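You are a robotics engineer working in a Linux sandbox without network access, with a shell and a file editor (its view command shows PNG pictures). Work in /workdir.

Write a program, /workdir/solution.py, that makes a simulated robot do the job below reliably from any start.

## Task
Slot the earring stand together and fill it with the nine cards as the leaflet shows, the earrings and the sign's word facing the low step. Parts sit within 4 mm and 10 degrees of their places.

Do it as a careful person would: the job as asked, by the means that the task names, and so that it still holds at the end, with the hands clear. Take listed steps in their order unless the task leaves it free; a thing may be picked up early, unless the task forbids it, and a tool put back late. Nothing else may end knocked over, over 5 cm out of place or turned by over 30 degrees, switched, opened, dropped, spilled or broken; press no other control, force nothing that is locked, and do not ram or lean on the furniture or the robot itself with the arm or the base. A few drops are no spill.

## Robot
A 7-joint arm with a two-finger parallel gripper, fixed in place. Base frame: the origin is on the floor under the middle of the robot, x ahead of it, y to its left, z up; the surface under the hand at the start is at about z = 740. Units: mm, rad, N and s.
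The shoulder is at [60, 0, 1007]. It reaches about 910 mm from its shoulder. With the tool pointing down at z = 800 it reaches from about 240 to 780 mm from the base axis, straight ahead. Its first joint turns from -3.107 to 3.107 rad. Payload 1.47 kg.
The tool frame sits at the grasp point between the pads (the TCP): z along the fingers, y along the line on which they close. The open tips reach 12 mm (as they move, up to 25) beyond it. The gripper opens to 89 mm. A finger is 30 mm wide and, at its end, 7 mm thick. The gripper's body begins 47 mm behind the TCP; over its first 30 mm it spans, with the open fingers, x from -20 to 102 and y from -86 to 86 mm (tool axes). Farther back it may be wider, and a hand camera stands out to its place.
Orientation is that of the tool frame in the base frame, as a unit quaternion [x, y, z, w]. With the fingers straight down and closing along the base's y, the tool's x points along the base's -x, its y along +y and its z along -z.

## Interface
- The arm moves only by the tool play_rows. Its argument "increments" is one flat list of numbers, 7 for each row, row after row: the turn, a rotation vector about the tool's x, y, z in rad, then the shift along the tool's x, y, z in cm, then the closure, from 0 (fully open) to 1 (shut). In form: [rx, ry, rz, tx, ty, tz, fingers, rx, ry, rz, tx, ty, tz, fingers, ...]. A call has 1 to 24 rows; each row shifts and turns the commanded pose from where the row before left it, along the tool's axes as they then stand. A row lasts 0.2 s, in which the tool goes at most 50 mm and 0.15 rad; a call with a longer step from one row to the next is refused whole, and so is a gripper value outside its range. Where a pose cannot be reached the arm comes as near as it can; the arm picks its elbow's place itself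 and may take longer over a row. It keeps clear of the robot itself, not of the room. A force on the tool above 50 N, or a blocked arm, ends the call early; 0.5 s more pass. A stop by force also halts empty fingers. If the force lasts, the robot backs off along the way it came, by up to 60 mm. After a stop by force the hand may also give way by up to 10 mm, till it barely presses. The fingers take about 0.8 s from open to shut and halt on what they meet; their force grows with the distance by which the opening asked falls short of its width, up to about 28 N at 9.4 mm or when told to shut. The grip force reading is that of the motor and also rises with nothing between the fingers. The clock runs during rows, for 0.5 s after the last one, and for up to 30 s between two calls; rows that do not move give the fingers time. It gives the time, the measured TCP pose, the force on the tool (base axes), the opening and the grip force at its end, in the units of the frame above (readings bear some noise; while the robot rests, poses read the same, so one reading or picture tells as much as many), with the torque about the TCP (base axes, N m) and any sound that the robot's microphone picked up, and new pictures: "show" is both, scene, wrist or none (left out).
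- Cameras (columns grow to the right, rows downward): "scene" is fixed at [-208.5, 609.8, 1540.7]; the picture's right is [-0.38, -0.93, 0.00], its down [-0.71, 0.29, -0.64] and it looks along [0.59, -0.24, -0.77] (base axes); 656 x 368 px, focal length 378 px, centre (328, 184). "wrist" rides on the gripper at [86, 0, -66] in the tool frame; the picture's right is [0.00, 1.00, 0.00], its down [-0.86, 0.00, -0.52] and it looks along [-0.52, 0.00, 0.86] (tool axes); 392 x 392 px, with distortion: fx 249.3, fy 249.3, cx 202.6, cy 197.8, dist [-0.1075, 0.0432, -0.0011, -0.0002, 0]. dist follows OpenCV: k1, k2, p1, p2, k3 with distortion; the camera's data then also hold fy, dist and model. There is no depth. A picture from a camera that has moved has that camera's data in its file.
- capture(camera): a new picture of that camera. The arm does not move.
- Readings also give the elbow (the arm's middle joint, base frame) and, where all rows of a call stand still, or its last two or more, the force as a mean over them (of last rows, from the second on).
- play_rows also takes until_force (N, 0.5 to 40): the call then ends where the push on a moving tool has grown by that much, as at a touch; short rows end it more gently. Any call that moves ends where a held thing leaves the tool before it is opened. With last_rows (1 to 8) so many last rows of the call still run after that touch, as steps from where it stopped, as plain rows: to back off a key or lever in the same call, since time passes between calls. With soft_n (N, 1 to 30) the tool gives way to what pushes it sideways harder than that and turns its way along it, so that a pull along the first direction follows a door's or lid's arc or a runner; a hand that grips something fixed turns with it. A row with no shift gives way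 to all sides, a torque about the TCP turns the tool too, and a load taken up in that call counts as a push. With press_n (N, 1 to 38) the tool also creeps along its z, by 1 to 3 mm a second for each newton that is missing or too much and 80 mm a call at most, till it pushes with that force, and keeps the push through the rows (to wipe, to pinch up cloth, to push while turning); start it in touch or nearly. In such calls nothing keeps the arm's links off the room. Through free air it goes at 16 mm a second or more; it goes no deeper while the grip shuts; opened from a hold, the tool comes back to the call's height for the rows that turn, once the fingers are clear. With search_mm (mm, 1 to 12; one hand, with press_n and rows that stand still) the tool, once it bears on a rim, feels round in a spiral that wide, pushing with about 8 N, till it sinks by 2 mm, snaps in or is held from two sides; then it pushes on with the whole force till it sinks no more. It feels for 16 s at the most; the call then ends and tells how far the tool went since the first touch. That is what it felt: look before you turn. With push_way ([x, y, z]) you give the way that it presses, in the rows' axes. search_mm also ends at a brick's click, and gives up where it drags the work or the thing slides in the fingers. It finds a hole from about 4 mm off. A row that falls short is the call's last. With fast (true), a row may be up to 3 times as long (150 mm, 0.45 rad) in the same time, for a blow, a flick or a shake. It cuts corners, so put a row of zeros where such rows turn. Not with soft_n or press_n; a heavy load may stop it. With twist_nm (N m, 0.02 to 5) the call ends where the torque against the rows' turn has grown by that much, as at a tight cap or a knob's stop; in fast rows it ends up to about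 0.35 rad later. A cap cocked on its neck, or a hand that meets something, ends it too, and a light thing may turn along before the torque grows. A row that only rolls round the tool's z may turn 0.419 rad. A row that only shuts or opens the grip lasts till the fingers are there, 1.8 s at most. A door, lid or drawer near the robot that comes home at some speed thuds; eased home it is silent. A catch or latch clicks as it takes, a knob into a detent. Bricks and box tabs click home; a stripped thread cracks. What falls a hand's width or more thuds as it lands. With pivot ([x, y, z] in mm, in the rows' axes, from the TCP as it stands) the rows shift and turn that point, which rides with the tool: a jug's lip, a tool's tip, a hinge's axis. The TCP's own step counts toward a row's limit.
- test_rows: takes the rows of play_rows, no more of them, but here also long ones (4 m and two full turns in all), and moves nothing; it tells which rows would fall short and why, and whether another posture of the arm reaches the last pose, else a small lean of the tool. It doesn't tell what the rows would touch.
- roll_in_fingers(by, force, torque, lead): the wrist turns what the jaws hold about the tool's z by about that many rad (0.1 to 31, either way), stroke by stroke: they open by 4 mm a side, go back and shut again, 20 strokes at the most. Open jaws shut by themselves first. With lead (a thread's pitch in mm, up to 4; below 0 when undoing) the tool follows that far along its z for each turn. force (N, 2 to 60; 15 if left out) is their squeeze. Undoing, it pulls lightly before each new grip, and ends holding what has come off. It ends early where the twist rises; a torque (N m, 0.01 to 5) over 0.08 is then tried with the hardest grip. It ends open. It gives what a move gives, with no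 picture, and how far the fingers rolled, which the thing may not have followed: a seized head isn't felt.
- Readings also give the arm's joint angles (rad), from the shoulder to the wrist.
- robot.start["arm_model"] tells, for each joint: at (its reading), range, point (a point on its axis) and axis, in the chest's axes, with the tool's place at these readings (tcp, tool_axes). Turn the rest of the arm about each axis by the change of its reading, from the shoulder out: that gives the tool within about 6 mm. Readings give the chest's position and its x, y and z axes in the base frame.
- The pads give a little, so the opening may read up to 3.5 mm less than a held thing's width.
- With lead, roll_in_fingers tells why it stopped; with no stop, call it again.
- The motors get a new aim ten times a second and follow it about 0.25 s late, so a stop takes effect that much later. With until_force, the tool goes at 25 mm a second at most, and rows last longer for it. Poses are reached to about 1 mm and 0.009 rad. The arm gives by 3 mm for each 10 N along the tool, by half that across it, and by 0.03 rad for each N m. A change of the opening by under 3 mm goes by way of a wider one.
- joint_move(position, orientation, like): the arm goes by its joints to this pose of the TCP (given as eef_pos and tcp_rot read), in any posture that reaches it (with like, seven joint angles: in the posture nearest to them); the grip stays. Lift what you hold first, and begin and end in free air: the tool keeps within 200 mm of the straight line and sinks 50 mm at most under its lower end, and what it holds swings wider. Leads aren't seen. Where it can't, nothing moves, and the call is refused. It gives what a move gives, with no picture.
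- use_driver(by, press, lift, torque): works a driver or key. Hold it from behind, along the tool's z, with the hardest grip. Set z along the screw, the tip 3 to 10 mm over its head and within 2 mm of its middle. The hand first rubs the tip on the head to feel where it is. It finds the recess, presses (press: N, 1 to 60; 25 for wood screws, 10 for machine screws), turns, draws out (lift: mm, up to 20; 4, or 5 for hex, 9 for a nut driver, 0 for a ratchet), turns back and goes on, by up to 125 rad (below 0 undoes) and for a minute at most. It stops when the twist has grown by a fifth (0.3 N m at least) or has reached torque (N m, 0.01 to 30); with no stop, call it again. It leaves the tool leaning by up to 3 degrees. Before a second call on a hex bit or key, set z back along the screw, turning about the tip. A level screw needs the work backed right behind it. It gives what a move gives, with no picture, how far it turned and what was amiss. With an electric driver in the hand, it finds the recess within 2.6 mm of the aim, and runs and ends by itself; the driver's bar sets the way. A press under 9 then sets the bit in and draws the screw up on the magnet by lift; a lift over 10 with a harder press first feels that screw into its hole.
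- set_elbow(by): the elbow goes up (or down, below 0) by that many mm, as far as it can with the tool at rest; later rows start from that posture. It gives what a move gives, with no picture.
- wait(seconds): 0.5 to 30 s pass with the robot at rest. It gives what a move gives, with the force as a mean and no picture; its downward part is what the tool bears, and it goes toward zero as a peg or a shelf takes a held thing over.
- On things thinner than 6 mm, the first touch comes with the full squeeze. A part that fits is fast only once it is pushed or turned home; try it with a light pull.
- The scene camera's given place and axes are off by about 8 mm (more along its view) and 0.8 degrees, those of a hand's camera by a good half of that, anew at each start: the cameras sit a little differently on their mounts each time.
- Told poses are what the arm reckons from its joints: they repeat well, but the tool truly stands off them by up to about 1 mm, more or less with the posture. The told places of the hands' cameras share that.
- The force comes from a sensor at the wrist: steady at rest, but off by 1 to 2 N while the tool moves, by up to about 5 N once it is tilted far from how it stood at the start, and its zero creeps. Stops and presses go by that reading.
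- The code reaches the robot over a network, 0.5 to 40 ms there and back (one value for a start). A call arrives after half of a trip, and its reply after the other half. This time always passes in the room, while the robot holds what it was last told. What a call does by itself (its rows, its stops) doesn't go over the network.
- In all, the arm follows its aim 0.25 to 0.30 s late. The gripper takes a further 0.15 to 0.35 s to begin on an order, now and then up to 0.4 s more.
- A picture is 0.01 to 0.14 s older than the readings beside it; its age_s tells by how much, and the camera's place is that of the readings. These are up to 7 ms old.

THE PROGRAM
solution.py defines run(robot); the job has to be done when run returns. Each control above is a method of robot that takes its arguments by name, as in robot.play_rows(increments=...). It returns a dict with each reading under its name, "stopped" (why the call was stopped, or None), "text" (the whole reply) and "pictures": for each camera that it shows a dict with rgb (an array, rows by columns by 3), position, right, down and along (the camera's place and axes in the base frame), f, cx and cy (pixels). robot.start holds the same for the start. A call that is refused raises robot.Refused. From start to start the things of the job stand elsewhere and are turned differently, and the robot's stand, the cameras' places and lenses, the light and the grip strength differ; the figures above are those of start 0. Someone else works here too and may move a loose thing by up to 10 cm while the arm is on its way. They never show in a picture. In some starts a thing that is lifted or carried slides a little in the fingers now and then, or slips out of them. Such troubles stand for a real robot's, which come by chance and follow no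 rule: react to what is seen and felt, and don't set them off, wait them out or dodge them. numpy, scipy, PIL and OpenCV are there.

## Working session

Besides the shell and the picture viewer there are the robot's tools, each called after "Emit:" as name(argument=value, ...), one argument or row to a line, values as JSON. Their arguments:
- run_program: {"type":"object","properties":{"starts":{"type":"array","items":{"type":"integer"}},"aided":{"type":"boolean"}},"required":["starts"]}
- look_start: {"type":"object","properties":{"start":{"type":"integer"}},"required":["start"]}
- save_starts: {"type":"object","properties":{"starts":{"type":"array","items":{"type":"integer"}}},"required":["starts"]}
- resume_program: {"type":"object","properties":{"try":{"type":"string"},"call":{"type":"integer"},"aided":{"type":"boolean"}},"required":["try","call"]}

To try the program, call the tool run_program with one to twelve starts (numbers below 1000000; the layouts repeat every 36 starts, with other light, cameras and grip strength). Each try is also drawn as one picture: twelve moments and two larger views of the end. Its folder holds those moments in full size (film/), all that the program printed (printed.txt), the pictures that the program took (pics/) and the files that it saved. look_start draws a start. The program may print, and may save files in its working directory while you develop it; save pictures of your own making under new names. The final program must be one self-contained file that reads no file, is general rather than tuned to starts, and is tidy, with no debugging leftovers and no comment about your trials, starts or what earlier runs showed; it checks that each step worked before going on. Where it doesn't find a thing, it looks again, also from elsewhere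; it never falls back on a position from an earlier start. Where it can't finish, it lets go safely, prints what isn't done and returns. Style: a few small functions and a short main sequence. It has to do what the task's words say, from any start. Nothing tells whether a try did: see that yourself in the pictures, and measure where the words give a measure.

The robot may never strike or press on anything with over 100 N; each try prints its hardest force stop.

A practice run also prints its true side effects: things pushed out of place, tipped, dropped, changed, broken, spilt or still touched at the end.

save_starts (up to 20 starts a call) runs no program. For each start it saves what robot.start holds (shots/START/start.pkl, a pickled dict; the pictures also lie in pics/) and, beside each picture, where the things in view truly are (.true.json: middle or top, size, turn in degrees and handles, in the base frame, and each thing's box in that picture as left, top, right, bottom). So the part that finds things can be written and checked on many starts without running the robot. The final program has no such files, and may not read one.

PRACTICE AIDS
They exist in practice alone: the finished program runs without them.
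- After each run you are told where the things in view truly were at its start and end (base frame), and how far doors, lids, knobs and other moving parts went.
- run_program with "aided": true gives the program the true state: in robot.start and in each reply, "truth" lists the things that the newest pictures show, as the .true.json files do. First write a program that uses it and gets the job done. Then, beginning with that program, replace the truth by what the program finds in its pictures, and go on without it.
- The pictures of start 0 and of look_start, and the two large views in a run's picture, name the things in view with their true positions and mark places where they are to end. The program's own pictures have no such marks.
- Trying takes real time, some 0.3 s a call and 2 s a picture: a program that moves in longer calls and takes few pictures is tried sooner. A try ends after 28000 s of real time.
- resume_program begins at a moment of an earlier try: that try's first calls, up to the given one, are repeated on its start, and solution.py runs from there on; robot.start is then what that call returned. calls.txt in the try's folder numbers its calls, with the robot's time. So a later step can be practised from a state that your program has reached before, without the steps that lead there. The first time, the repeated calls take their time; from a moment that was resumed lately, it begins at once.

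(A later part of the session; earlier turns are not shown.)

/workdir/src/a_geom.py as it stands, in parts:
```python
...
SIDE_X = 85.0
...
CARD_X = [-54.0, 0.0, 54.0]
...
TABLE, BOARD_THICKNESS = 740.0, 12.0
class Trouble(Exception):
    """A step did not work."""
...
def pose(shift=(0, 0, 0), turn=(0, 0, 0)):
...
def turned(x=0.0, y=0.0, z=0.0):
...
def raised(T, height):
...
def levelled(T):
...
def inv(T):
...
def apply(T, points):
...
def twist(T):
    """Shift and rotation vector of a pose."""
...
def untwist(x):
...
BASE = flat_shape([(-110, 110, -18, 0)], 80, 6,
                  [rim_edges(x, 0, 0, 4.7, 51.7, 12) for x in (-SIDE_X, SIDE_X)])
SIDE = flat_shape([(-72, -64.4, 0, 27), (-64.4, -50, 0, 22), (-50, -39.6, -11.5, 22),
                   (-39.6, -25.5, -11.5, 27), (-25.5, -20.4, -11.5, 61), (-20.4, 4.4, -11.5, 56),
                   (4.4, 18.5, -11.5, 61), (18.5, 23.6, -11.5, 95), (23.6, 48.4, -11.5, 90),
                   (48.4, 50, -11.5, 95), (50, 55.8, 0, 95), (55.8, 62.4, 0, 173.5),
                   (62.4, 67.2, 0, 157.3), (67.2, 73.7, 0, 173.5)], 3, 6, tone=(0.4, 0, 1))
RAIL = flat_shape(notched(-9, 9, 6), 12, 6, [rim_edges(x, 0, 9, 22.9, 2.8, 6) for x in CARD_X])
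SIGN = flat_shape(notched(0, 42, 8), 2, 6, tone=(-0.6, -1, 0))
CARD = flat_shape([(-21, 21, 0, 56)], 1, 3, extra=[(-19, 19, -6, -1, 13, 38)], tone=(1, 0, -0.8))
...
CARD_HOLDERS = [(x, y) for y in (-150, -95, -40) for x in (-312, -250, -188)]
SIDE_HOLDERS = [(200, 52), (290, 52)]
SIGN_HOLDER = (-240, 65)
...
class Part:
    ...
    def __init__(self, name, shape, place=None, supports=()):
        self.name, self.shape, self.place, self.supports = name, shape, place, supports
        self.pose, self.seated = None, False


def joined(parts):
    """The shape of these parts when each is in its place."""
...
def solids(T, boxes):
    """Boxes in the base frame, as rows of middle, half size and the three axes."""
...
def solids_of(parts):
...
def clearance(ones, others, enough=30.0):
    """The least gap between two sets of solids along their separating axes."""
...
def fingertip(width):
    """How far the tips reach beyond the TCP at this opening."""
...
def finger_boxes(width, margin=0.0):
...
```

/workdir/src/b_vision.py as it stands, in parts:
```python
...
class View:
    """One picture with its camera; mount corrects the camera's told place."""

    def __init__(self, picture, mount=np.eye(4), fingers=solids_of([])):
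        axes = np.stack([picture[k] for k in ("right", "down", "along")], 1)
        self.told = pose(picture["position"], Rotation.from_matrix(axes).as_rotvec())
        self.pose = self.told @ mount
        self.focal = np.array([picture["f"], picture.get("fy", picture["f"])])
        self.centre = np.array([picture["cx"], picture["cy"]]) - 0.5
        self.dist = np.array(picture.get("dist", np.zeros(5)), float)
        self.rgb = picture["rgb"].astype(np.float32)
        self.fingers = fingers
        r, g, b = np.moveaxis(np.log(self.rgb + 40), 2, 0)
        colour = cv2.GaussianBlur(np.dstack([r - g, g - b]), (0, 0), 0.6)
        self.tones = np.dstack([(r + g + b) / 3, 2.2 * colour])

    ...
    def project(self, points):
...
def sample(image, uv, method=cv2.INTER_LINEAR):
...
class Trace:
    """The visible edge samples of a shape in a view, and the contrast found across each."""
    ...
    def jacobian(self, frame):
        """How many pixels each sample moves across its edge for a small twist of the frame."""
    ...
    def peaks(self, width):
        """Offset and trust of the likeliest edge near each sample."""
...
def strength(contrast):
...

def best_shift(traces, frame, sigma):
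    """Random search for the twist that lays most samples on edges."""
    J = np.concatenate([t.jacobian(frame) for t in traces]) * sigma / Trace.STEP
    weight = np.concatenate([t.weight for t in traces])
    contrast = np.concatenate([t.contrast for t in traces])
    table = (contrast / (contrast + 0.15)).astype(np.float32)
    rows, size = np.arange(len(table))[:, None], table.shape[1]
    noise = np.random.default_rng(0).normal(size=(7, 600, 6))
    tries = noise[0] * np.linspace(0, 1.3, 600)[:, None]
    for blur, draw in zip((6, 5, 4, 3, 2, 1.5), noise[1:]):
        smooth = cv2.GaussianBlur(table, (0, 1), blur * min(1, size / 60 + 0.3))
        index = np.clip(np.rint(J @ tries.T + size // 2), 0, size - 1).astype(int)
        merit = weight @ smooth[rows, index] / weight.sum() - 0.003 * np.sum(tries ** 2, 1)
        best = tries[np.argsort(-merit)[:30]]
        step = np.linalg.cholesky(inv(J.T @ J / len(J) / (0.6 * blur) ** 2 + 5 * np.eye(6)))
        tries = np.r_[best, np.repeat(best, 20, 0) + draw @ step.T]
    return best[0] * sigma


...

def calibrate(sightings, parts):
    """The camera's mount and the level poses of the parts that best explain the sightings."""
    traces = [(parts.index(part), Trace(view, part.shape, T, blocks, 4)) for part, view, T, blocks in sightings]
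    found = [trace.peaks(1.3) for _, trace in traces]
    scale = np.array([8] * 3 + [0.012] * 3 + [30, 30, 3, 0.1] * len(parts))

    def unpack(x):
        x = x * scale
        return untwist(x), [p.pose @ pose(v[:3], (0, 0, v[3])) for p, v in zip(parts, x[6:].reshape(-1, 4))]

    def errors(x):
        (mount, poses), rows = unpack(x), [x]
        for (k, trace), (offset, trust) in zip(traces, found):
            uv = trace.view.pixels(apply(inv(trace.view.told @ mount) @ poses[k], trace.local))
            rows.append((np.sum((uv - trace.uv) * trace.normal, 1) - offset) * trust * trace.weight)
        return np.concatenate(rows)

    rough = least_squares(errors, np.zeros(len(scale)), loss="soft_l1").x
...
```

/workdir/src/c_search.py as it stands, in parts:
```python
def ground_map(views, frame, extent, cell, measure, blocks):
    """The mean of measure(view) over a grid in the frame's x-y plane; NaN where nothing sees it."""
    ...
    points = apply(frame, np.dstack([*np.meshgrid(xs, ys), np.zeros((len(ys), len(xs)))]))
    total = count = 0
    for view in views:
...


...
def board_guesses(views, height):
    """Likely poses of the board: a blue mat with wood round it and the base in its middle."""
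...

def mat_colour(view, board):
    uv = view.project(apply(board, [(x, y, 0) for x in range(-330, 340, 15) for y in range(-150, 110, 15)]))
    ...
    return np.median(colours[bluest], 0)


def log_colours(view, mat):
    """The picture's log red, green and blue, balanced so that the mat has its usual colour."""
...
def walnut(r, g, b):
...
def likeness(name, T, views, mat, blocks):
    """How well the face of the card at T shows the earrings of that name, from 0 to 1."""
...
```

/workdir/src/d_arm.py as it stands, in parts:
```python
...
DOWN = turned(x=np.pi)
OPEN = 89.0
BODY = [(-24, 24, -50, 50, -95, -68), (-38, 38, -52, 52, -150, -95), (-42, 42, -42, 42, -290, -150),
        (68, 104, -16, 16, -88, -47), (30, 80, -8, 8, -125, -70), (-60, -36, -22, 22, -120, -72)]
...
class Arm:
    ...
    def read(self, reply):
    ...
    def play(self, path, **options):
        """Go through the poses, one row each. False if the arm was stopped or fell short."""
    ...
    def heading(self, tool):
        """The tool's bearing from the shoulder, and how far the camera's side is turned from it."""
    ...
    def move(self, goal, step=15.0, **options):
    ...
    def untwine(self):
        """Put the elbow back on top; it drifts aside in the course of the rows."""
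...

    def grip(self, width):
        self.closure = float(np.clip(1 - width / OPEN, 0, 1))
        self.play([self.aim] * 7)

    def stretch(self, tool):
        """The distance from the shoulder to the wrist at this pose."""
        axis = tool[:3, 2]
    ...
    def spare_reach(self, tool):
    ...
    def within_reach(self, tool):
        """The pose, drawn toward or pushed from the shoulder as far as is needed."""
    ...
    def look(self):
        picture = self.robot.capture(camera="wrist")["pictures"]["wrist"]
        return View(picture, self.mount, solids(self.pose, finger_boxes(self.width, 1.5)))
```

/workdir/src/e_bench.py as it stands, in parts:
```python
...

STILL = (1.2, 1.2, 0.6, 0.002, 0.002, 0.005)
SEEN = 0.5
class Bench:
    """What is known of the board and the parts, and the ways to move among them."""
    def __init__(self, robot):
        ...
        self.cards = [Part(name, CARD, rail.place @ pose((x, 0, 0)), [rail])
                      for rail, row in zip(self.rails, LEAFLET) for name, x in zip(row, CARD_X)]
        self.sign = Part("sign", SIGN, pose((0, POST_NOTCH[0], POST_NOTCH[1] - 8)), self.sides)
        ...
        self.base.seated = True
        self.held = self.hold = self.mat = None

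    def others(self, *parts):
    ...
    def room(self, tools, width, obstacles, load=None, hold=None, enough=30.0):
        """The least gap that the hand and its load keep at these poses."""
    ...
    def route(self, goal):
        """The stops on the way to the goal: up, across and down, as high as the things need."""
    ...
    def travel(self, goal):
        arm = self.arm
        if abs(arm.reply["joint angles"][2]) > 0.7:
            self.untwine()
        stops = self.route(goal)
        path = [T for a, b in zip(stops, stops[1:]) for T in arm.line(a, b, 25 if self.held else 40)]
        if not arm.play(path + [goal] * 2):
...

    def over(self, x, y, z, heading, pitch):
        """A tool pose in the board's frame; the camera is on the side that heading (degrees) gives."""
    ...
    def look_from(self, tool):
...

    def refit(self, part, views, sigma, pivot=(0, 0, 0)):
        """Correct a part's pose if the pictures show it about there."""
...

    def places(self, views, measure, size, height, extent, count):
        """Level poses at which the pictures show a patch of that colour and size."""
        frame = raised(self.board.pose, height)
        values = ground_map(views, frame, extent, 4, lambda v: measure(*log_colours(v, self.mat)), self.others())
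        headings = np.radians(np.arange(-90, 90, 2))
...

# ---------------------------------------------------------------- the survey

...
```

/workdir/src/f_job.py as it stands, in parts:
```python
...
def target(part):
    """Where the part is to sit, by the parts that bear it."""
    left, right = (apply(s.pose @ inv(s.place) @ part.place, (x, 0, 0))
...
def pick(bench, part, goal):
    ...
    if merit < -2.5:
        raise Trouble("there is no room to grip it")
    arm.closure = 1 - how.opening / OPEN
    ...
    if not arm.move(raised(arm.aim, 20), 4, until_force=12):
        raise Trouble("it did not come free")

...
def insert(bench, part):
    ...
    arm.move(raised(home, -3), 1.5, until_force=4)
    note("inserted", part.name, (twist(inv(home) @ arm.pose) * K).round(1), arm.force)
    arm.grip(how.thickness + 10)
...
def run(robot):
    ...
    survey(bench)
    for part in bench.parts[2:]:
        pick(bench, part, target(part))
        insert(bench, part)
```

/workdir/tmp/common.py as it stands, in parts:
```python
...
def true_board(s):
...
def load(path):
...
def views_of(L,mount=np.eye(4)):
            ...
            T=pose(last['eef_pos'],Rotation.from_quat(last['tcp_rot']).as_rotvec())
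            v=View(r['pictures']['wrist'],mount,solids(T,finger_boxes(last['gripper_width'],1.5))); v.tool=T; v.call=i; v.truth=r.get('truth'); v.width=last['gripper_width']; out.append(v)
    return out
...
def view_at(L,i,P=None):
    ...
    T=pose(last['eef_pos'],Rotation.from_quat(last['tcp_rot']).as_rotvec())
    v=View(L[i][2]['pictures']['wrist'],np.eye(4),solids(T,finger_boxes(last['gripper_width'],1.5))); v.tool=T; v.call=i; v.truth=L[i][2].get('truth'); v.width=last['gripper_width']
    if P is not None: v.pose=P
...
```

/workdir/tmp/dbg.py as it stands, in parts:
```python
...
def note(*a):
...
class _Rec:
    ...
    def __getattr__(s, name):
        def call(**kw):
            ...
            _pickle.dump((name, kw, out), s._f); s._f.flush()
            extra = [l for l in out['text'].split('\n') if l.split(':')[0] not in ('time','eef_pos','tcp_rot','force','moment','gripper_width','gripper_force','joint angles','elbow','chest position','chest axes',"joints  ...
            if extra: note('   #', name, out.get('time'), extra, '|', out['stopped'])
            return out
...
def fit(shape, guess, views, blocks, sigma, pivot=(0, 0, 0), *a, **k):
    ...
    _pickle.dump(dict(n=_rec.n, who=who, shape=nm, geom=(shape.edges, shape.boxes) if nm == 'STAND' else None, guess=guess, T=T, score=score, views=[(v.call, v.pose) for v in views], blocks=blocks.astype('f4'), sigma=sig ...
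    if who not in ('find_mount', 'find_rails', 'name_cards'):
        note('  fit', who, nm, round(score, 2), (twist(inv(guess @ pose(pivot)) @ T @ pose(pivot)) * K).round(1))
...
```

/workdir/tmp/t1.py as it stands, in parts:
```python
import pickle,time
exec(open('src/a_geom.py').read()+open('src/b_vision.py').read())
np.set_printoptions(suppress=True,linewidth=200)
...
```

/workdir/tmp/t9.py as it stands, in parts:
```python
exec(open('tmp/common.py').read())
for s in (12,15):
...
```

View /workdir/runs/010_start12/film.png

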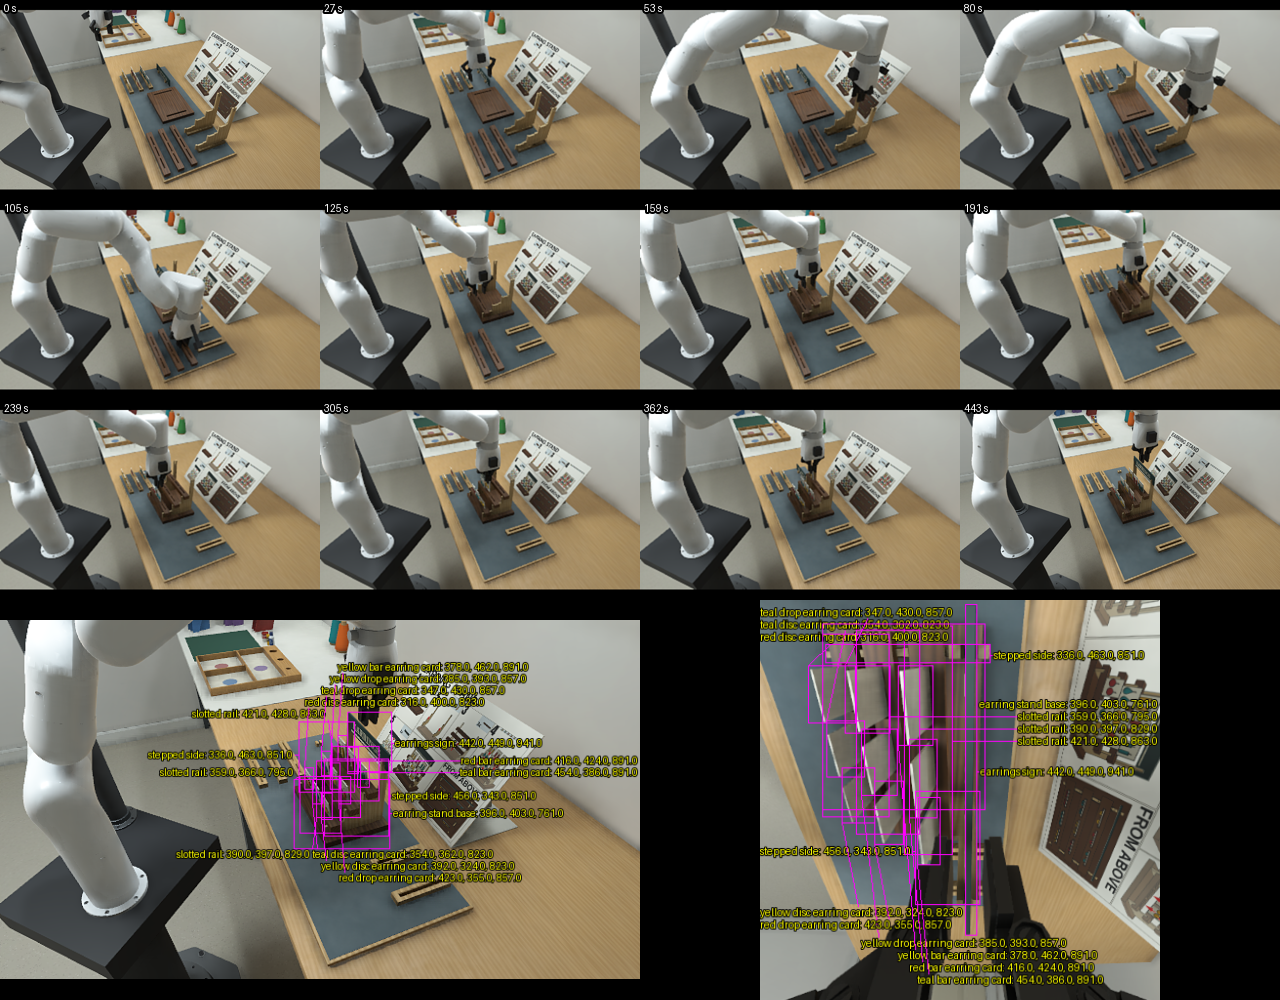

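```bash
cd /workdir; python - <<'EOF'
s=open('src/b_vision.py').read()
a=s.index('def best_shift'); b=s.index('def calibrate')
s=s[:a]+'''def best_shift(traces, frame, sigma, sharpness):
    """Random search for the twist that lays most samples on edges."""
    J = np.concatenate([t.jacobian(frame) for t in traces]) * sigma / Trace.STEP
    weight = np.concatenate([t.weight for t in traces])
    contrast = np.concatenate([t.contrast for t in traces]).astype(np.float32)
    table = contrast / (contrast + 0.15)
    if sharpness > 15:
        table = 3 * strength(contrast) * (contrast >= cv2.dilate(contrast, np.ones((1, 3))))
    rows, size = np.arange(len(table))[:, None], table.shape[1]
    random = np.random.default_rng(sharpness)
    tries = random.normal(size=(2000, 6)) * np.linspace(0, 1.4, 2000)[:, None]
    for blur in np.geomspace(np.clip(size / sharpness, 1.5, 7), 1.3, 6):
        smooth = cv2.GaussianBlur(table, (0, 1), blur)
        index = np.clip(np.rint(J @ tries.T + size // 2), 0, size - 1).astype(int)
        merit = weight @ smooth[rows, index] / weight.sum() - 0.003 * np.sum(tries ** 2, 1)
        best = tries[np.argsort(-merit)[:30]]
        step = np.linalg.cholesky(inv(J.T @ J / len(J) / (0.7 * blur) ** 2 + 5 * np.eye(6)))
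        tries = np.r_[best, np.repeat(best, 20, 0) + random.normal(size=(600, 6)) @ step.T]
    return best[0] * sigma


def polish(shape, T, guess, views, blocks, sigma, joint):
    """Draw the samples onto the nearest edges. Gives the pose, its score and its way from the guess."""
    for width in (2.0, 1.5, 1.3):
        traces = [Trace(v, shape, T, blocks, 4) for v in views]
        J = np.concatenate([t.jacobian(T @ joint) for t in traces])
        offset, trust = np.concatenate([t.peaks(width) for t in traces], 1)
        weight = np.concatenate([t.weight for t in traces])
        drift, step = twist(inv(guess @ joint) @ T @ joint), np.zeros(6)
        for _ in range(5):
            w = weight * trust / (1 + ((offset - J @ step) / (0.45 * width)) ** 2)
            step = np.linalg.solve(J.T * w @ J + np.diag(sigma ** -2), J.T @ (w * offset) - drift / sigma ** 2)
        T = T @ joint @ untwist(step) @ inv(joint)
    on_edge = trust * np.exp(-0.5 * ((offset - J @ step) / 0.8) ** 2)
    return T, weight @ on_edge / (weight.sum() + 2), np.sum(((drift + step) / sigma) ** 2)


def fit(shape, guess, views, blocks, sigma, pivot=(0, 0, 0)):
    """Refine a pose that is known to within sigma (a twist about the part's point pivot).

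    Gives the pose and the share of its visible outline that lies on edges.
    """
    sigma, joint = np.array(sigma, float), pose(pivot)
    traces = [Trace(v, shape, guess, blocks, 1) for v in views]
    views = [t.view for t in traces if len(t.uv) > 5]
    if not views:
        return guess, 0.0
    sway = np.concatenate([np.linalg.norm(t.jacobian(guess @ joint) * sigma, axis=1) for t in traces])
    reach = int(np.clip(2.5 * np.percentile(sway, 95) + 3, 4, 60))
    traces = [Trace(v, shape, guess, blocks, reach) for v in views]
    starts = [guess @ joint @ untwist(best_shift(traces, guess @ joint, sigma, sharpness)) @ inv(joint)
              for sharpness in (14, 20, 30)]
    return max((polish(shape, T, guess, views, blocks, sigma, joint) for T in starts),
               key=lambda result: result[1] - 0.002 * result[2])[:2]


def best_fit(shape, guesses, *options):
    return max((fit(shape, guess, *options) for guess in guesses), key=lambda result: result[1])


'''+s[b:]
s=s.replace('''    def __init__(self, picture, mount=np.eye(4), fingers=solids_of([])):''','''    def __init__(self, picture, mount=np.eye(4), tool=None, width=0.0):''')
s=s.replace('''        self.fingers = fingers
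''','''        self.tool = tool
        self.fingers = solids_of([]) if tool is None else solids(tool, finger_boxes(width, 1.5))
''')
open('src/b_vision.py','w').write(s)

s=open('src/c_search.py').read()
s=s.replace('''def mat_colour(''','''def centring(views):
    """The swing of the camera about the distant work that centres the shut fingers."""
    front = pose((16, 0, 0)) @ turned(z=np.pi / 2) @ turned(x=np.pi / 2)
    light = np.max([sample(v.tones[..., 0], v.project(grid(v.tool @ front, (-20, 20.1, -14, 2), 0.2)))
                    for v in views], 0)
    offset = 0.2 * np.mean(np.nonzero(light < (light.min() + light.max()) / 2)[1]) - 20
    return pose((0, 0, 270)) @ turned(y=np.clip(offset, -2.5, 2.5) / 182) @ pose((0, 0, -270))


def mat_colour(''')
a=s.index('def ground_map'); b=s.index('    total = count = 0')
s='''def grid(frame, extent, cell):
    x, y = np.meshgrid(np.arange(*extent[:2], cell), np.arange(*extent[2:], cell))
    return apply(frame, np.dstack([x, y, 0 * x]))


def ground_map(views, frame, extent, cell, measure, blocks):
    """The mean of measure(view) over a grid in the frame's x-y plane; NaN where nothing sees it."""
    points = grid(frame, extent, cell)
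'''+s[b:]
open('src/c_search.py','w').write(s)

s=open('src/d_arm.py').read()
s=s.replace("return View(picture, self.mount, solids(self.pose, finger_boxes(self.width, 1.5)))","return View(picture, self.mount, self.pose, self.width)")
s=s.replace('''    def grip(self, width):
        self.closure = float(np.clip(1 - width / OPEN, 0, 1))
        self.play([self.aim] * 7)
''','''    def grip(self, width):
        closure = float(np.clip(1 - width / OPEN, 0, 1))
        if closure != self.closure:
            self.closure = closure
            self.play([self.aim] * 5)
''')
open('src/d_arm.py','w').write(s)
s=open('tmp/common.py').read()
s=s.replace("mount,solids(T,finger_boxes(last['gripper_width'],1.5)))","mount,T,last['gripper_width'])").replace("np.eye(4),solids(T,finger_boxes(last['gripper_width'],1.5)))","np.eye(4),T,last['gripper_width'])")
open('tmp/common.py','w').write(s)

s=open('src/e_bench.py').read()
s=s.replace("for name, x in zip(row, CARD_X)]","for name, x in zip(row[::-1], CARD_X[::-1])]")
s=s.replace('''    def refit(self, part''','''    def look_at(self, point, toward, distance):
        """A picture of the point, taken from that direction."""
        arm, obstacles, options = self.arm, self.obstacles(self.held), []
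        lean = pose(point, Rotation.align_vectors([toward], [(0, 0, 1)])[0].as_rotvec())
        for back, angle in itertools.product((0, 50, 100, 150), np.arange(16) * np.pi / 8):
            eye = lean @ pose((0, 0, distance + back), (0, 0, angle))
            wanted = eye @ DOWN @ turned(y=0.42) @ pose((-86, 0, 66))
            tool = arm.within_reach(wanted)
            cost = (back / 100 + np.linalg.norm(tool - wanted) / 100 + np.arccos(-tool[2, 2])
                    + 0.1 * abs(arm.heading(tool)[1] - arm.heading(arm.aim)[1]))
            gap = self.room([tool], arm.width, obstacles, self.held, self.hold)
            options.append((cost + 30 - gap + max(-arm.spare_reach(tool), 0), tool))
        return self.look_from(min(options, key=lambda option: option[0])[1])

    def refit(self, part''')
s=s.replace('''        if abs(arm.reply["joint angles"][2]) > 0.7:
            self.untwine()
        stops = self.route(goal)
''','''        if abs(arm.reply["joint angles"][2]) > 0.7:
            self.untwine()
        stops = self.route(goal)
''')
s=s.replace('''    def places(self, views, measure, size, height, extent, count):''','''    def places(self, views, measure, size, height, extent, count, blocks):''').replace("lambda v: measure(*log_colours(v, self.mat)), self.others())","lambda v: measure(*log_colours(v, self.mat)), blocks)")
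s=s[:s.index('# ---------------------------------------------------------------- the survey')]
open('src/e_bench.py','w').write(s)
s=open('src/a_geom.py').read()
s=s.replace("self.pose, self.seated = None, False","self.pose, self.seated, self.last_seen = None, False, None")
open('src/a_geom.py','w').write(s)
EOF
rm src/f_job.py
cat > src/f_survey.py <<'EOF'
# ---------------------------------------------------------------- finding the parts

WORK_AREA = (-440, 500, -260, 190)


def lay_out(bench, board):
    """Expect the parts in the board's holders."""
    bench.board.pose = board
    bench.sign.pose = board @ pose((*SIGN_HOLDER, 0))
    for side, (x, y) in zip(bench.sides, SIDE_HOLDERS):
        side.pose = board @ pose((x, y, 14), (0, 0, np.pi / 2))
    for card, (x, y) in zip(bench.cards, CARD_HOLDERS):
        card.pose = board @ pose((x, y + 0.4, 6), (0.14, 0, 0))


def find_board(bench):
    scene = View(bench.arm.robot.start["pictures"]["scene"])
    for x, guess in itertools.product((20, -60, 100), board_guesses([scene], TABLE + BOARD_THICKNESS)):
        lay_out(bench, guess)
        view = bench.look_from(bench.over(x, -30, 260, 180, 0.3))
        bench.mat = mat_colour(view, guess)
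        place, = bench.places([view], walnut, (220, 160), 18, (-270, 270, -220, 200), 1, solids_of([]))
        T, score = fit(BASE, place, [view], solids_of([]), (5, 5, 8, 0.012, 0.012, 0.025))
        if score > SEEN:
            bench.base.pose = raised(levelled(T), place[2, 3] - T[2, 3])
            lay_out(bench, raised(bench.base.pose, -18))
            return view
    raise Trouble("the board was not found")


def find_mount(bench, views):
    """Work out how the camera really sits on the hand, from its pictures of the board and the base."""
    sightings = []
    for view, part in itertools.product(views, (bench.board, bench.base)):
        blocks = bench.others(part, bench.board)
        T, score = fit(part.shape, part.pose, [view], blocks, (8, 8, 8, 0.012, 0.012, 0.015))
        sightings += [(part, view, T, blocks)] * int(score > 0.55)
    mount, (board, bench.base.pose) = calibrate(sightings, [bench.board, bench.base])
    lay_out(bench, board)
    for view in views:
        view.pose = view.told @ mount
    bench.arm.mount = mount @ centring(views)
    note("mount", (twist(mount) * K).round(2), (twist(bench.arm.mount) * K).round(2), len(sightings))


def name_cards(bench, above):
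    fronts = [bench.look_from(bench.over(-250, y - 20, 105, 255, -0.2)) for y in (-150, -95, -40)]
    for card in bench.cards:
        bench.refit(card, [above] + fronts, (1, 1, 1, 0.04, 0.005, 0.01))
    table = [[likeness(other.name, card.pose, [fronts[i // 3]], bench.mat, bench.others(card))
              for i, card in enumerate(bench.cards)] for other in bench.cards]
    poses = [bench.cards[i].pose for i in linear_sum_assignment(table, maximize=True)[1]]
    note("cards", linear_sum_assignment(table, maximize=True)[1], np.max(table, 1).round(2))
    for card, T in zip(bench.cards, poses):
        card.pose = T


def upper_face(T):
    """The quarter turns about its x that bring a lying part's frame nearest to upright."""
    return int(np.rint(np.arctan2(-T[2, 1], T[2, 2]) / (np.pi / 2))) % 4


def settled(bench, T):
    """A rail that lies well within the mat lies flat on it."""
    x, y, z = apply(inv(bench.board.pose), T[:3, 3])
    face = turned(x=upper_face(T) * np.pi / 2)
    if abs(x) < 350 and abs(y + 25) < 145 and z < 15 and abs(T[2, 0]) < 0.04:
        return levelled(T @ face) @ inv(face)
    return T


def fit_rail(bench, guess, views, blocks):
    rolls = [guess @ turned(x=roll) for roll in np.arange(8) * np.pi / 4]
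    T, score = best_fit(RAIL, rolls, views, blocks, (8, 3, 5, 0.15, 0.03, 0.025))
    return settled(bench, T), score


def walnut_share(bench, T, views, blocks):
    """How much of a rail's length at T shows walnut."""
    strip = ground_map(views, raised(T @ turned(x=upper_face(T) * np.pi / 2), 4), (-92, 93, -4, 5), 4,
                       lambda view: walnut(*log_colours(view, bench.mat)), blocks)
    return np.sum(strip > 0.15) / max(np.sum(strip >= 0), 30)


def find_rails(bench, views, heights=(12,)):
    """Give the rails whose place isn't known the likeliest places in the pictures."""
    for rail in [rail for rail in bench.rails if rail.pose is None]:
        blocks = bench.others()
        places = [raised(T, -5) for height in heights
                  for T in bench.places(views, walnut, (200, 24), height, WORK_AREA, 2, blocks)]
        found = [fit_rail(bench, T, views, blocks) for T in places
                 if clearance(solids(T, RAIL.boxes), solids_of(bench.rails)) > -8]
        found = [(score * walnut_share(bench, T, views, blocks), T) for T, score in found]
        merit, T = max(found, key=lambda f: f[0], default=(0, None))
        note("rail", round(merit, 2))
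        rail.pose = T if merit > 0.25 else None


def inspect_rail(bench, rail):
    """Look at a rail from both of its sides to see which way up it lies."""
    across = levelled(rail.pose)[:3, 1]
    bench.arm.grip(OPEN)
    views = [bench.look_at(rail.pose[:3, 3], (0, 0, 1) + side * across, 210) for side in (0.45, -0.45)]
    T, score = fit_rail(bench, rail.pose, views, bench.others(rail))
    note("inspect", round(score, 2), (twist(inv(rail.pose) @ T) * K).round(1), upper_face(T))
    rail.pose = T if score > SEEN and walnut_share(bench, T, views, bench.others(rail)) > 0.8 else None


def see_stand(bench, view, guesses, sigma):
    """Move the base and what is seated on it to where the picture shows them."""
    stand = [part for part in bench.parts if part.seated]
    frame = [part for part in stand if part.shape is not CARD]
    T, score = best_fit(joined(frame), guesses, [view], bench.others(*frame), sigma)
    if score > 0.45:
        moved = T @ inv(bench.base.pose)
        for part in stand:
            part.pose = moved @ part.pose
    return score > 0.45


def find_stand(bench):
    """Search for a base that is no longer where it was."""
    for stop in [(20, -40, 330, 180, 0.4), (0, -80, 330, 90, 0.3), (100, -40, 330, 150, 0.3)]:
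        view = bench.look_from(bench.over(*stop))
        places = bench.places([view], walnut, (220, 160), 18, (-270, 270, -220, 200), 3, solids_of([]))
        places = [T @ turned(z=np.pi * (T[:3, 0] @ bench.base.pose[:3, 0] < 0)) for T in places]
        if see_stand(bench, view, places + [levelled(bench.base.pose)], (8, 8, 1, 0.002, 0.002, 0.05)):
            return
    raise Trouble("the stand was not found")


def survey(bench):
    bench.arm.grip(0)
    views = [find_board(bench)]
    for stop in [(270, -40, 260, 180, 0.5), (330, -80, 260, 110, 0.4), (0, -50, 140, 90, 0.15),
                 (40, -20, 130, 180, 0.5), (-60, -20, 130, 180, -0.25), (-230, -80, 200, 180, 0.4)]:
        views.append(bench.look_from(bench.over(*stop)))
    find_mount(bench, views)
    bench.arm.grip(OPEN)
    name_cards(bench, views[-1])
    bench.refit(bench.sign, views, (8, 1, 0.5, 0.01, 0.003, 0.01))
    for side in bench.sides:
        bench.refit(side, views, (1, 1, 0.5, 0.01, 0.005, 0.01))
    find_rails(bench, views[:3])


def find_again(bench, part):
    """Search for a part that is not where it was expected."""
    bench.arm.grip(OPEN)
    near = bench.base.pose[:3, 3] if part.last_seen is None else part.last_seen[:3, 3]
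    x, y, _ = apply(inv(bench.board.pose), near)
    views = [bench.look_from(bench.over(x + 30, y - 20, 260, 180, 0.45))]
    for stop in [(x, y - 60, 260, 90, 0.45), (280, -60, 260, 150, 0.45), (20, -40, 280, 180, 0.4),
                 (-230, -60, 260, 180, 0.45)]:
        views.append(bench.look_from(bench.over(*stop)))
        if part.shape is RAIL:
            find_rails(bench, views, (12, 30, 55, 85))
        if part.pose is not None:
            return
    raise GiveUp("it was not found")


EOF
cat > src/g_hand.py <<'EOF'
# ---------------------------------------------------------------- handling

class GiveUp(Exception):
    pass


class Grip:
    """A way to hold a part: the tool's pose in the part's frame before and after the fingers shut."""

    def __init__(self, cost, before, after, approach, thickness, opening):
        self.cost, self.before, self.after = cost, before, after
        self.approach, self.thickness, self.opening = approach, thickness, opening


def grips(spots, top, low, thickness, gaps, leans=(0,), face=np.eye(4)):
    """Grips from above at spots along x, with the fingers from the height top down to low."""
    pitches = (0, 0.15, -0.15, 0.3, -0.3, 0.45, -0.45, 0.6, -0.6)
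    for x, side, pitch, lean, gap in itertools.product(spots, (0, np.pi), pitches, leans, gaps):
        corner = 16 * abs(np.sin(pitch))
        tips = face @ pose((x, 0, low + corner))
        tool = turned(z=side) @ DOWN @ turned(y=pitch) @ pose((0, 0, -fingertip(thickness)))
        cost = abs(x - spots[0]) / 60 + abs(pitch - 0.04) + 4 * abs(lean) + 0.3 * (gap != gaps[0])
        if top - low - corner > 4:
            yield Grip(cost, tips @ turned(x=lean) @ tool, tips @ tool, pose(face[:3, 2] * (top - low + 15)),
                       thickness, thickness + 2 * gap)


def grips_on(shape, T):
    along = (0, 18, -18, 36, -36, 54, -54)
    if shape is SIDE:
        return grips([62], 173.5, 138, 6, [10])
    if shape is CARD:
        return grips([0], 56, 40, 2, [8])
    if shape is SIGN:
        return grips(along[:5], 42, 17, 4, [10], (0, 0.1, -0.1))
    turns = upper_face(T)
    if turns == 0:
        low = -6 + 14 * abs(T[2, 1])
        return grips(along, 9, min(low, 0), 24, [6, 3.5], (0, 0.2, -0.2))
    top, thickness = (12, 18) if turns % 2 else (9, 24)
    return grips(along, top, top - 9, thickness, [4], (0, 0.2, -0.2), turned(x=turns * np.pi / 2))


DEPTH = {SIDE: 11.5, RAIL: 11, CARD: 9, SIGN: 24}
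PLAY = {SIDE: (1.5, 1, 0.5, 0.012, 0.003, 0.008), RAIL: (3, 3, 1, 0.005, 0.005, 0.02),
        CARD: (1.2, 1, 0.5, 0.045, 0.004, 0.01), SIGN: (6, 1, 0.5, 0.02, 0.003, 0.008)}


def target(part):
    """Where the part is to sit, by the parts that bear it."""
    left, right = (apply(s.pose @ inv(s.place) @ part.place, (x, 0, 0))
                   for s, x in ((part.supports[0], -SIDE_X), (part.supports[-1], SIDE_X)))
    return pose((left + right) / 2, (0, 0, np.arctan2(*(right - left)[1::-1])))


def plan(bench, shape, start, goals, obstacles):
    """The cheapest grip and goal with room and reach at both ends, as (cost, grip, goal)."""
    arm, best = bench.arm, (3.0, None, None)
    for grip, goal in itertools.product(sorted(grips_on(shape, start), key=lambda g: g.cost), goals):
        if grip.cost > best[0]:
            break
        tools = [start @ grip.before, start @ grip.approach @ grip.before,
                 goal @ grip.after, raised(goal @ grip.after, DEPTH[shape] + 12)]
        spare = min(arm.spare_reach(tool) for tool in tools)
        first, last = arm.heading(tools[0])[1], arm.heading(tools[2])[1]
        cost = grip.cost + 0.02 * max(25 - spare, 0) + 0.02 * abs(first - 0.3) + 0.04 * abs(last - first)
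        if spare > 4 and cost < best[0]:
            gap = min(bench.room(tools, grip.opening, obstacles, enough=3),
                      clearance(np.concatenate([solids(tool, BODY) for tool in tools]), obstacles, 8) - 5)
            best = min(best, (cost + max(2.5 - gap, 0), grip, goal), key=lambda option: option[0])
    return best


def both_ways(part, goal):
    return [goal, goal @ turned(z=np.pi)] if part.shape is RAIL else [goal]


def lose(bench, part):
    part.last_seen, part.pose, part.seated = part.pose, None, False
    raise Trouble("it is not where it was expected")


def pick(bench, part, grip):
    arm = bench.arm
    arm.grip(grip.opening)
    view = bench.look_from(part.pose @ grip.approach @ grip.before)
    if not bench.refit(part, [view], PLAY[part.shape]):
        lose(bench, part)
    if part.shape is RAIL and walnut_share(bench, part.pose, [view], bench.others(part)) < 0.7:
        lose(bench, part)
    grasp = part.pose @ grip.before
    arm.move(arm.within_reach(part.pose @ grip.approach @ grip.before))
    if not arm.move(grasp, 4, until_force=6) and np.linalg.norm((arm.pose - grasp)[:3, 3]) > 3:
        arm.move(part.pose @ grip.approach @ grip.before)
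        lose(bench, part)
    arm.grip(0)
    note("gripped", part.name, arm.width, arm.force, arm.reply["gripper_force"], round(grip.cost, 2))
    if not 0.5 * grip.thickness < arm.width < 1.2 * grip.thickness + 1.5:
        arm.grip(grip.opening)
        arm.move(part.pose @ grip.approach @ grip.before)
        lose(bench, part)
    bench.held, bench.hold = part, untwist(twist(inv(arm.pose) @ grasp) * (1, 0, 1, 0, 1, 0)) @ inv(grip.after)
    bench.origin = arm.pose
    if not arm.move(raised(arm.aim, 20), 4, until_force=15):
        raise Trouble("it did not come free")


def see_hold(bench, view):
    """Measure how the held part sits in the fingers."""
    part, blocks = bench.held, bench.others(bench.held)
    pads = apply(inv(bench.hold), (0, 0, 15))
    firm, firm_score = fit(part.shape, part.pose, [view], blocks, (0.6, 0.5, 0.6, 0.008, 0.005, 0.005), pads)
    slid, slid_score = fit(part.shape, firm, [view], blocks, (3, 0.2, 3, 0.005, 0.05, 0.003), pads)
    bench.hold = inv(bench.arm.pose) @ (slid if slid_score > firm_score + 0.04 else firm)


def line_up(bench, part):
    """Hold the part over its place and measure both. Gives the tool's pose that seats it."""
    for _ in range(4):
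        above = raised(target(part) @ inv(bench.hold), DEPTH[part.shape] + 12)
        if np.linalg.norm((above - bench.arm.aim)[:2, 3]) > 15:
            bench.travel(above)
        else:
            bench.arm.move(above, 5)
        view = bench.arm.look()
        see_hold(bench, view)
        if not see_stand(bench, view, [levelled(bench.base.pose)], NUDGED):
            find_stand(bench)
            continue
        for support in part.supports:
            bench.refit(support, [view], (0.4, 0.4, 0.3, 0.005, 0.002, 0.003))
        home = target(part) @ inv(bench.hold)
        if np.linalg.norm((home - above)[:2, 3]) < 8:
            return home
    raise Trouble("it could not be lined up")


def push_home(arm, home):
    """Go down gently until the part bears. Gives how far short of home it stays."""
    short = np.inf
    for force in (4, 5, 6, 6):
        arm.move(raised(home, -2.5), 1.5, until_force=force)
        before, short = short, arm.pose[2, 3] - home[2, 3]
        if short < 2 or short > before - 0.5:
            break
    return short


def let_go(bench, grip, rest):
    """Open the fingers and draw them off the part, which is then expected at the pose rest."""
    arm, part = bench.arm, bench.held
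    back = (arm.aim @ bench.hold)[:3, :3] @ grip.approach[:3, 3]
    arm.grip(grip.opening)
    bench.held, part.pose = None, rest
    arm.move(arm.within_reach(pose(1.3 * back) @ arm.aim), 8)


def insert(bench, part, grip):
    arm, depth = bench.arm, DEPTH[part.shape]
    for x, y in [(0, 0), (0, 0), (2.5, 0), (-2.5, 0), (0, 1.5), (0, -1.5), (5, 0), (-5, 0)]:
        home = line_up(bench, part)
        home = pose(target(part)[:3, :3] @ (x, y, 0)) @ home
        arm.move(raised(home, depth + 5), 4, until_force=6)
        short = push_home(arm, home)
        note("inserted", part.name, (x, y), round(short, 1), arm.force)
        if arm.width < 0.5 * grip.thickness:
            raise Trouble("it slipped out")
        if short < 3.5:
            return let_go(bench, grip, target(part))
        arm.move(raised(arm.aim, depth + 10 - short), 4)
    raise Trouble("it did not go in")


def check_seat(bench, part):
    """See that the part sits in its place."""
    for toward in (None, (0, -0.4, 1), (-0.4, -0.1, 1)):
        middle = apply(part.pose, part.shape.corners.mean(0))
        view = bench.look_at(middle, bench.base.pose[:3, :3] @ toward, 220) if toward else bench.arm.look()
        see_stand(bench, view, [levelled(bench.base.pose)], NUDGED)
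        leans = (0.16, 0.08, 0, -0.14) if part.shape is CARD else (0,)
        T, score = best_fit(part.shape, [target(part) @ turned(x=lean) for lean in leans], [view],
                            bench.others(part), (0.7, 0.7, 1.5, 0.02, 0.012, 0.006))
        miss = np.linalg.norm((T - target(part))[:3, 3]) + SIDE_X * abs(T[2, 0])
        note("check", part.name, round(score, 2), (twist(inv(target(part)) @ T) * K).round(1))
        if score > SEEN and miss < 3.5:
            part.pose, part.seated = target(part) @ turned(x=leans[0]), True
            return
    lose(bench, part)


def plan_move(bench, rail, obstacles):
    """A grip and a free spot for a rail, where it stands upright or tips toward that."""
    turns = upper_face(rail.pose)
    roll, rest = [(0, 0), (-0.62, 0), (-2.0, -np.pi / 2), (0.62, 0)][turns]
    lowest = 12 * abs(np.sin(roll)) + 9 * abs(np.cos(roll))
    spots = [(x, y) for x in (245, 0, 130) for y in (-125, -70, -150, -100, -45)]
    for drop, (x, y) in itertools.product((0.5, 6, 12, 20) if turns else (0.5,), spots):
        goals = [T @ turned(x=roll) for T in both_ways(rail, bench.board.pose @ pose((x, y, lowest + drop)))]
        if clearance(solids(goals[0], RAIL.boxes), solids_of([p for p in bench.parts[1:] if p is not rail])) > 22:
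            _, grip, goal = plan(bench, RAIL, rail.pose, goals, obstacles)
            if grip:
                return grip, goal, raised(goal @ turned(x=rest - roll), 10 - lowest - drop)
    return None, None, None


def move_rail(bench, rail):
    """Lay a rail where it can be gripped for its seat. False if that can't be done now."""
    obstacles = bench.obstacles(rail)
    if not plan(bench, RAIL, rail.pose, [rail.pose], obstacles)[1]:
        return False
    grip, goal, rest = plan_move(bench, rail, obstacles)
    if not grip:
        return False
    pick(bench, rail, grip)
    bench.travel(raised(goal @ inv(bench.hold), 15))
    bench.arm.move(goal @ inv(bench.hold), 2, until_force=4)
    let_go(bench, grip, rest)
    inspect_rail(bench, rail)
    return True


def free_rails(bench):
    """Move the rails that the sides would shut in."""
    for rail in bench.rails:
        if rail.pose is None:
            find_again(bench, rail)
        later = np.concatenate([bench.obstacles(rail, *bench.sides)]
                               + [solids(target(side), SIDE.boxes) for side in bench.sides])
        if not plan(bench, RAIL, rail.pose, [rail.pose], later)[0] < 0.8 and \
                plan(bench, RAIL, rail.pose, [rail.pose], bench.obstacles(rail, *bench.sides))[0] < \
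                plan(bench, RAIL, rail.pose, [rail.pose], later)[0] - 0.3:
            move_rail(bench, rail)


def choose_rail(bench, rail):
    """Of the loose rails, take the handiest one for this seat, and see that it lies right."""
    loose = [other for other in bench.rails if other.pose is not None and not other.seated]
    handiest = min(loose, key=lambda other: upper_face(other.pose) % 2
                   + plan(bench, RAIL, other.pose, [other.pose], bench.obstacles(other))[0])
    rail.pose, handiest.pose = handiest.pose, rail.pose
    if rail.last_seen is not None or rail.pose[2, 2] < 1 - 1e-9:
        rail.last_seen = rail.pose
        inspect_rail(bench, rail)
    for _ in range(4):
        if rail.pose is None:
            raise Trouble("it was not seen")
        goals = both_ways(rail, target(rail))
        if upper_face(rail.pose) == 0 and plan(bench, RAIL, rail.pose, goals, bench.obstacles(rail))[0] < 1.5:
            return
        if not move_rail(bench, rail):
            return


def recover(bench):
    """Leave the hand empty and clear: put back what it still holds."""
    arm, part = bench.arm, bench.held
    if part and arm.width > 1:
        bench.travel(raised(bench.origin, 25))
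        arm.move(bench.origin, 2, until_force=5)
        part.pose, bench.held = arm.pose @ bench.hold, None
        arm.grip(arm.width + 10)
    elif part:
        part.last_seen, part.pose, bench.held = arm.pose @ bench.hold, None, None
    arm.move(arm.within_reach(raised(arm.aim, 45)), 10)


def put_in(bench, part):
    if part.shape is SIDE:
        free_rails(bench)
    if part.pose is None:
        find_again(bench, part)
    if part.shape is RAIL:
        choose_rail(bench, part)
    _, grip, goal = plan(bench, part.shape, part.pose, both_ways(part, target(part)), bench.obstacles(part))
    if not grip:
        raise Trouble("there is no room to grip it")
    flip = inv(target(part)) @ goal
    pick(bench, part, grip)
    bench.hold = bench.hold @ flip
    insert(bench, part, grip)
    check_seat(bench, part)


def run(robot):
    bench = Bench(robot)
    try:
        survey(bench)
        for part in bench.parts:
            for _ in range(4):
                try:
                    if not part.seated:
                        put_in(bench, part)
                except Trouble as trouble:
                    print(f"{part.name}: {trouble}")
                    recover(bench)
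            if not part.seated:
                break
    except (Trouble, GiveUp) as trouble:
        print(trouble)
    bench.arm.move(bench.arm.within_reach(raised(bench.arm.aim, 60)))
    missing = [part.name for part in bench.parts if not part.seated]
    print("Not done: " + ", ".join(missing) if missing else "The stand is complete.")
EOF
python - <<'EOF'
s=open('/workdir/src/e_bench.py').read()
s=s.replace("STILL = (1.2, 1.2, 0.6, 0.002, 0.002, 0.005)","NUDGED = (2, 2, 0.7, 0.002, 0.002, 0.012)")
s=s.replace("self.held = self.hold = self.mat = None","self.held = self.hold = self.origin = self.mat = None")
open('/workdir/src/e_bench.py','w').write(s)
s=open('/workdir/src/g_hand.py').read()
s=s.replace("        for part in bench.parts:\n            for _ in range(4)","        for part in bench.parts[2:]:\n            for _ in range(4)").replace("for part in bench.parts if not part.seated]","for part in bench.parts[2:] if not part.seated]")
open('/workdir/src/g_hand.py','w').write(s)
s=open('/workdir/tmp/dbg.py').read()
s=s.replace("if extra: note('   #', name, out.get('time'), extra, '|', out['stopped'])","""extra = [l[:110] for l in extra if 'as much as was asked' not in l]
            if extra: note('   #', name, out.get('time'), extra)
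            if name == 'capture' and out.get('truth') and _bench.held:
                p = _bench.held; T = _bench.arm.pose @ _bench.hold; c = apply(T, (p.shape.corners.min(0) + p.shape.corners.max(0)) / 2)
                key = p.name if p.shape is CARD else p.name.split()[-1]
                x = min([x for x in out['truth'] if key in x['name']], key=lambda x: np.linalg.norm(x['centre'] - c), default=None)
                if x: note('  held truth', p.name, (T[:3, :3].T @ (x['centre'] - c)).round(1), x['tilt'], round(np.degrees(np.arccos(min(T[2, 2], 1))), 1))""")
s=s.replace("if who not in ('find_mount', 'find_rails', 'name_cards'):","if who not in ('find_mount', 'fit_rail', 'name_cards', 'check_seat', 'survey'):")
open('/workdir/tmp/dbg.py','w').write(s)
EOF
cat > tmp/t10.py <<'EOF'
exec(open('tmp/common.py').read())
class R: pass
def truth_rails(s):
    out=[]
    for x in json.load(open(f'shots/{s}/pics/000_scene.true.json'))['things']:
        if 'rail' in x['name']:
            T=pose(x['centre'],(0,0,np.radians(x['yaw']))); t=np.radians(x['tilt'])
            c=true_board(s)[:3,3]-T[:3,3]
            out.append(T@turned(x=t*np.sign(c@T[:3,1])))
    return out
for s in range(36):
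    r=R(); r.start=pickle.load(open(f'shots/{s}/start.pkl','rb')); b=Bench(r); B=true_board(s); lay_out(b,B); b.base.pose=raised(B,18); t=time.time()
    for p,T in zip(b.rails,truth_rails(s)): p.pose=T
    out=[]
    for p in b.parts[2:]:
        if p.pose is None: out.append('  - '); p.pose=target(p); continue
        if p.shape is SIDE:
          for rail in b.rails:
            if rail.pose is None: continue
            later = np.concatenate([b.obstacles(rail, *b.sides)] + [solids(target(side), SIDE.boxes) for side in b.sides])
            c=plan(b,RAIL,rail.pose,[rail.pose],later)[0]
            if c>.8 and plan(b,RAIL,rail.pose,[rail.pose],b.obstacles(rail,*b.sides))[0]<c-.3:
                g,goal,rest=plan_move(b,rail,b.obstacles(rail)) if plan(b,RAIL,rail.pose,[rail.pose],b.obstacles(rail))[1] else (None,)*3
                out.append('[mv %s]'%(g and round(g.cost,1)))
                if g: rail.pose=rest
        if p.shape is RAIL and upper_face(p.pose):
            g,goal,rest=plan_move(b,p,b.obstacles(p)); out.append('[roll %s %s]'%(g and round(g.cost,1),g and apply(inv(B),goal[:3,3]).round()))
            if g: p.pose=rest
        c,g,goal=plan(b,p.shape,p.pose,both_ways(p,target(p)),b.obstacles(p)); out.append('%.1f'%c); p.pose=target(p)
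    print(s,' '.join(out),round(time.time()-t,1))
EOF
python tmp/t10.py
```

```text
0 0.1 0.3 0.1 0.1 0.9 0.1 0.1 0.1 0.1 0.1 0.1 0.1 0.1 0.1 0.3 0.5
1 0.3 0.4 0.1 3.0 0.5 0.1 0.1 0.1 0.1 0.1 0.1 0.1 0.1 0.1 2.0 2.4
2 0.1 0.1 1.3 0.1 0.5 0.1 0.1 0.1 0.1 0.1 0.1 0.1 0.1 0.1 0.2 1.4
3 0.1 0.1 0.1 0.1 0.5 0.1 0.1 0.1 0.1 0.1 0.1 0.1 0.1 0.1 0.1 0.5
4 0.1 0.3 0.1 0.1 0.9 0.1 0.1 0.1 0.1 0.1 0.1 0.1 0.1 0.1 0.3 0.5
5 0.1 0.1 0.3 0.1 0.5 0.1 0.1 0.1 0.1 0.1 0.1 0.1 0.1 0.1 0.2 0.4
6 0.1 0.3 3.0 0.1 0.5 0.1 0.1 0.1 0.1 0.1 0.1 0.1 0.1 0.1 0.3 4.3
7 0.1 0.1 0.1 0.1 0.6 0.1 0.1 0.1 0.1 0.1 0.1 0.1 0.1 0.1 0.1 0.4
8 0.1 0.1 0.1 0.1 0.5 0.1 0.1 0.1 0.1 0.1 0.1 0.1 0.1 0.1 0.1 0.5
9 0.3 0.4 0.1 0.1 1.4 0.1 0.1 0.1 0.1 0.1 0.1 0.1 0.1 0.1 2.0 1.0
10 0.1 0.1 0.1 0.1 0.5 0.1 0.1 0.1 0.1 0.1 0.1 0.1 0.1 0.1 0.8 0.5
11 0.1 0.3 0.1 0.1 0.5 0.1 0.1 0.1 0.1 0.1 0.1 0.1 0.1 0.1 0.1 0.5
12 0.1 0.1 0.1 0.1 0.5 0.1 0.1 0.1 0.1 0.1 0.1 0.1 0.1 0.1 0.1 0.5
13 0.1 0.1 0.1 0.1 [roll 0.1 [ 245. -125.   15.]] 0.5 0.1 0.1 0.1 0.1 0.1 0.1 0.1 0.1 0.1 0.8 0.7
14 0.3 0.4 0.1 0.1 0.5 0.1 0.1 0.1 0.1 0.1 0.1 0.1 0.1 0.2 3.0 0.5
15 0.1 0.1 0.1 0.1 0.5 0.1 0.1 0.1 0.1 0.1 0.1 0.1 0.1 0.1 0.1 0.5
16 0.1 0.1 0.1 0.5 0.5 0.1 0.1 0.1 0.1 0.1 0.1 0.1 0.1 0.1 0.1 0.5
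17 0.1 0.1 0.3 0.1 0.6 0.1 0.1 0.1 0.1 0.1 0.1 0.1 0.1 0.1 0.1 0.5
18 0.1 0.3 0.1 0.1 0.6 0.1 0.1 0.1 0.1 0.1 0.1 0.1 0.1 0.1 0.1 0.4
19 0.1 0.1 0.1 0.1 0.5 0.1 0.1 0.1 0.1 0.1 0.1 0.1 0.1 0.1 0.1 0.5
20 0.1 0.1 3.0 0.1 0.6 0.1 0.1 0.1 0.1 0.1 0.1 0.1 0.1 0.1 0.8 4.5
21 0.1 0.1 0.1 0.1 0.5 0.1 0.1 0.1 0.1 0.1 0.1 0.1 0.1 0.1 0.3 0.5
22 0.1 0.1 0.1 0.1 0.5 0.1 0.1 0.1 0.1 0.1 0.1 0.1 0.1 0.1 0.1 0.5
23 0.1 0.1 1.1 0.1 0.5 0.1 0.1 0.1 0.1 0.1 0.1 0.1 0.1 0.1 0.1 0.6
24 [mv 0.4] 0.1 0.3 3.0 0.1 1.7 0.1 0.1 0.1 0.1 0.1 0.1 0.1 0.1 0.1 0.1 4.7
25 0.1 0.1 0.1 0.1 0.6 0.1 0.1 0.1 0.1 0.1 0.1 0.1 0.1 0.1 0.1 0.5
26 0.1 0.1 0.1 0.1 0.5 0.1 0.1 0.1 0.1 0.1 0.1 0.1 0.1 0.1 0.1 0.5
27 0.3 0.4 0.9 0.1 0.7 0.1 0.1 0.1 0.1 0.1 0.1 0.1 0.1 0.2 3.0 1.1
28 0.1 0.3 2.6 0.1 0.5 0.1 0.1 0.1 0.1 0.1 0.1 0.1 0.1 0.1 0.1 4.4
29 0.1 0.1 0.1 0.1 [roll 0.0 [ 245. -125.   15.]] 0.5 0.1 0.1 0.1 0.1 0.1 0.1 0.1 0.1 0.1 0.4 0.6
30 0.1 0.1 0.1 0.1 0.5 0.1 0.1 0.1 0.1 0.1 0.1 0.1 0.1 0.1 0.2 0.4
31 0.1 0.3 [roll 0.0 [  -0. -125.   15.]] 0.1 0.1 0.5 0.1 0.1 0.1 0.1 0.1 0.1 0.1 0.1 0.1 0.3 0.8
32 0.1 0.1 0.3 0.1 0.5 0.1 0.1 0.1 0.1 0.1 0.1 0.1 0.1 0.1 0.3 0.5
33 0.1 0.1 0.1 0.1 0.5 0.1 0.1 0.1 0.1 0.1 0.1 0.1 0.1 0.1 0.8 0.5
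34 0.1 0.1 0.1 0.1 0.5 0.1 0.1 0.1 0.1 0.1 0.1 0.1 0.1 0.1 0.1 0.5
35 0.1 0.1 0.9 0.1 0.5 0.1 0.1 0.1 0.1 0.1 0.1 0.1 0.1 0.1 0.1 1.0
```

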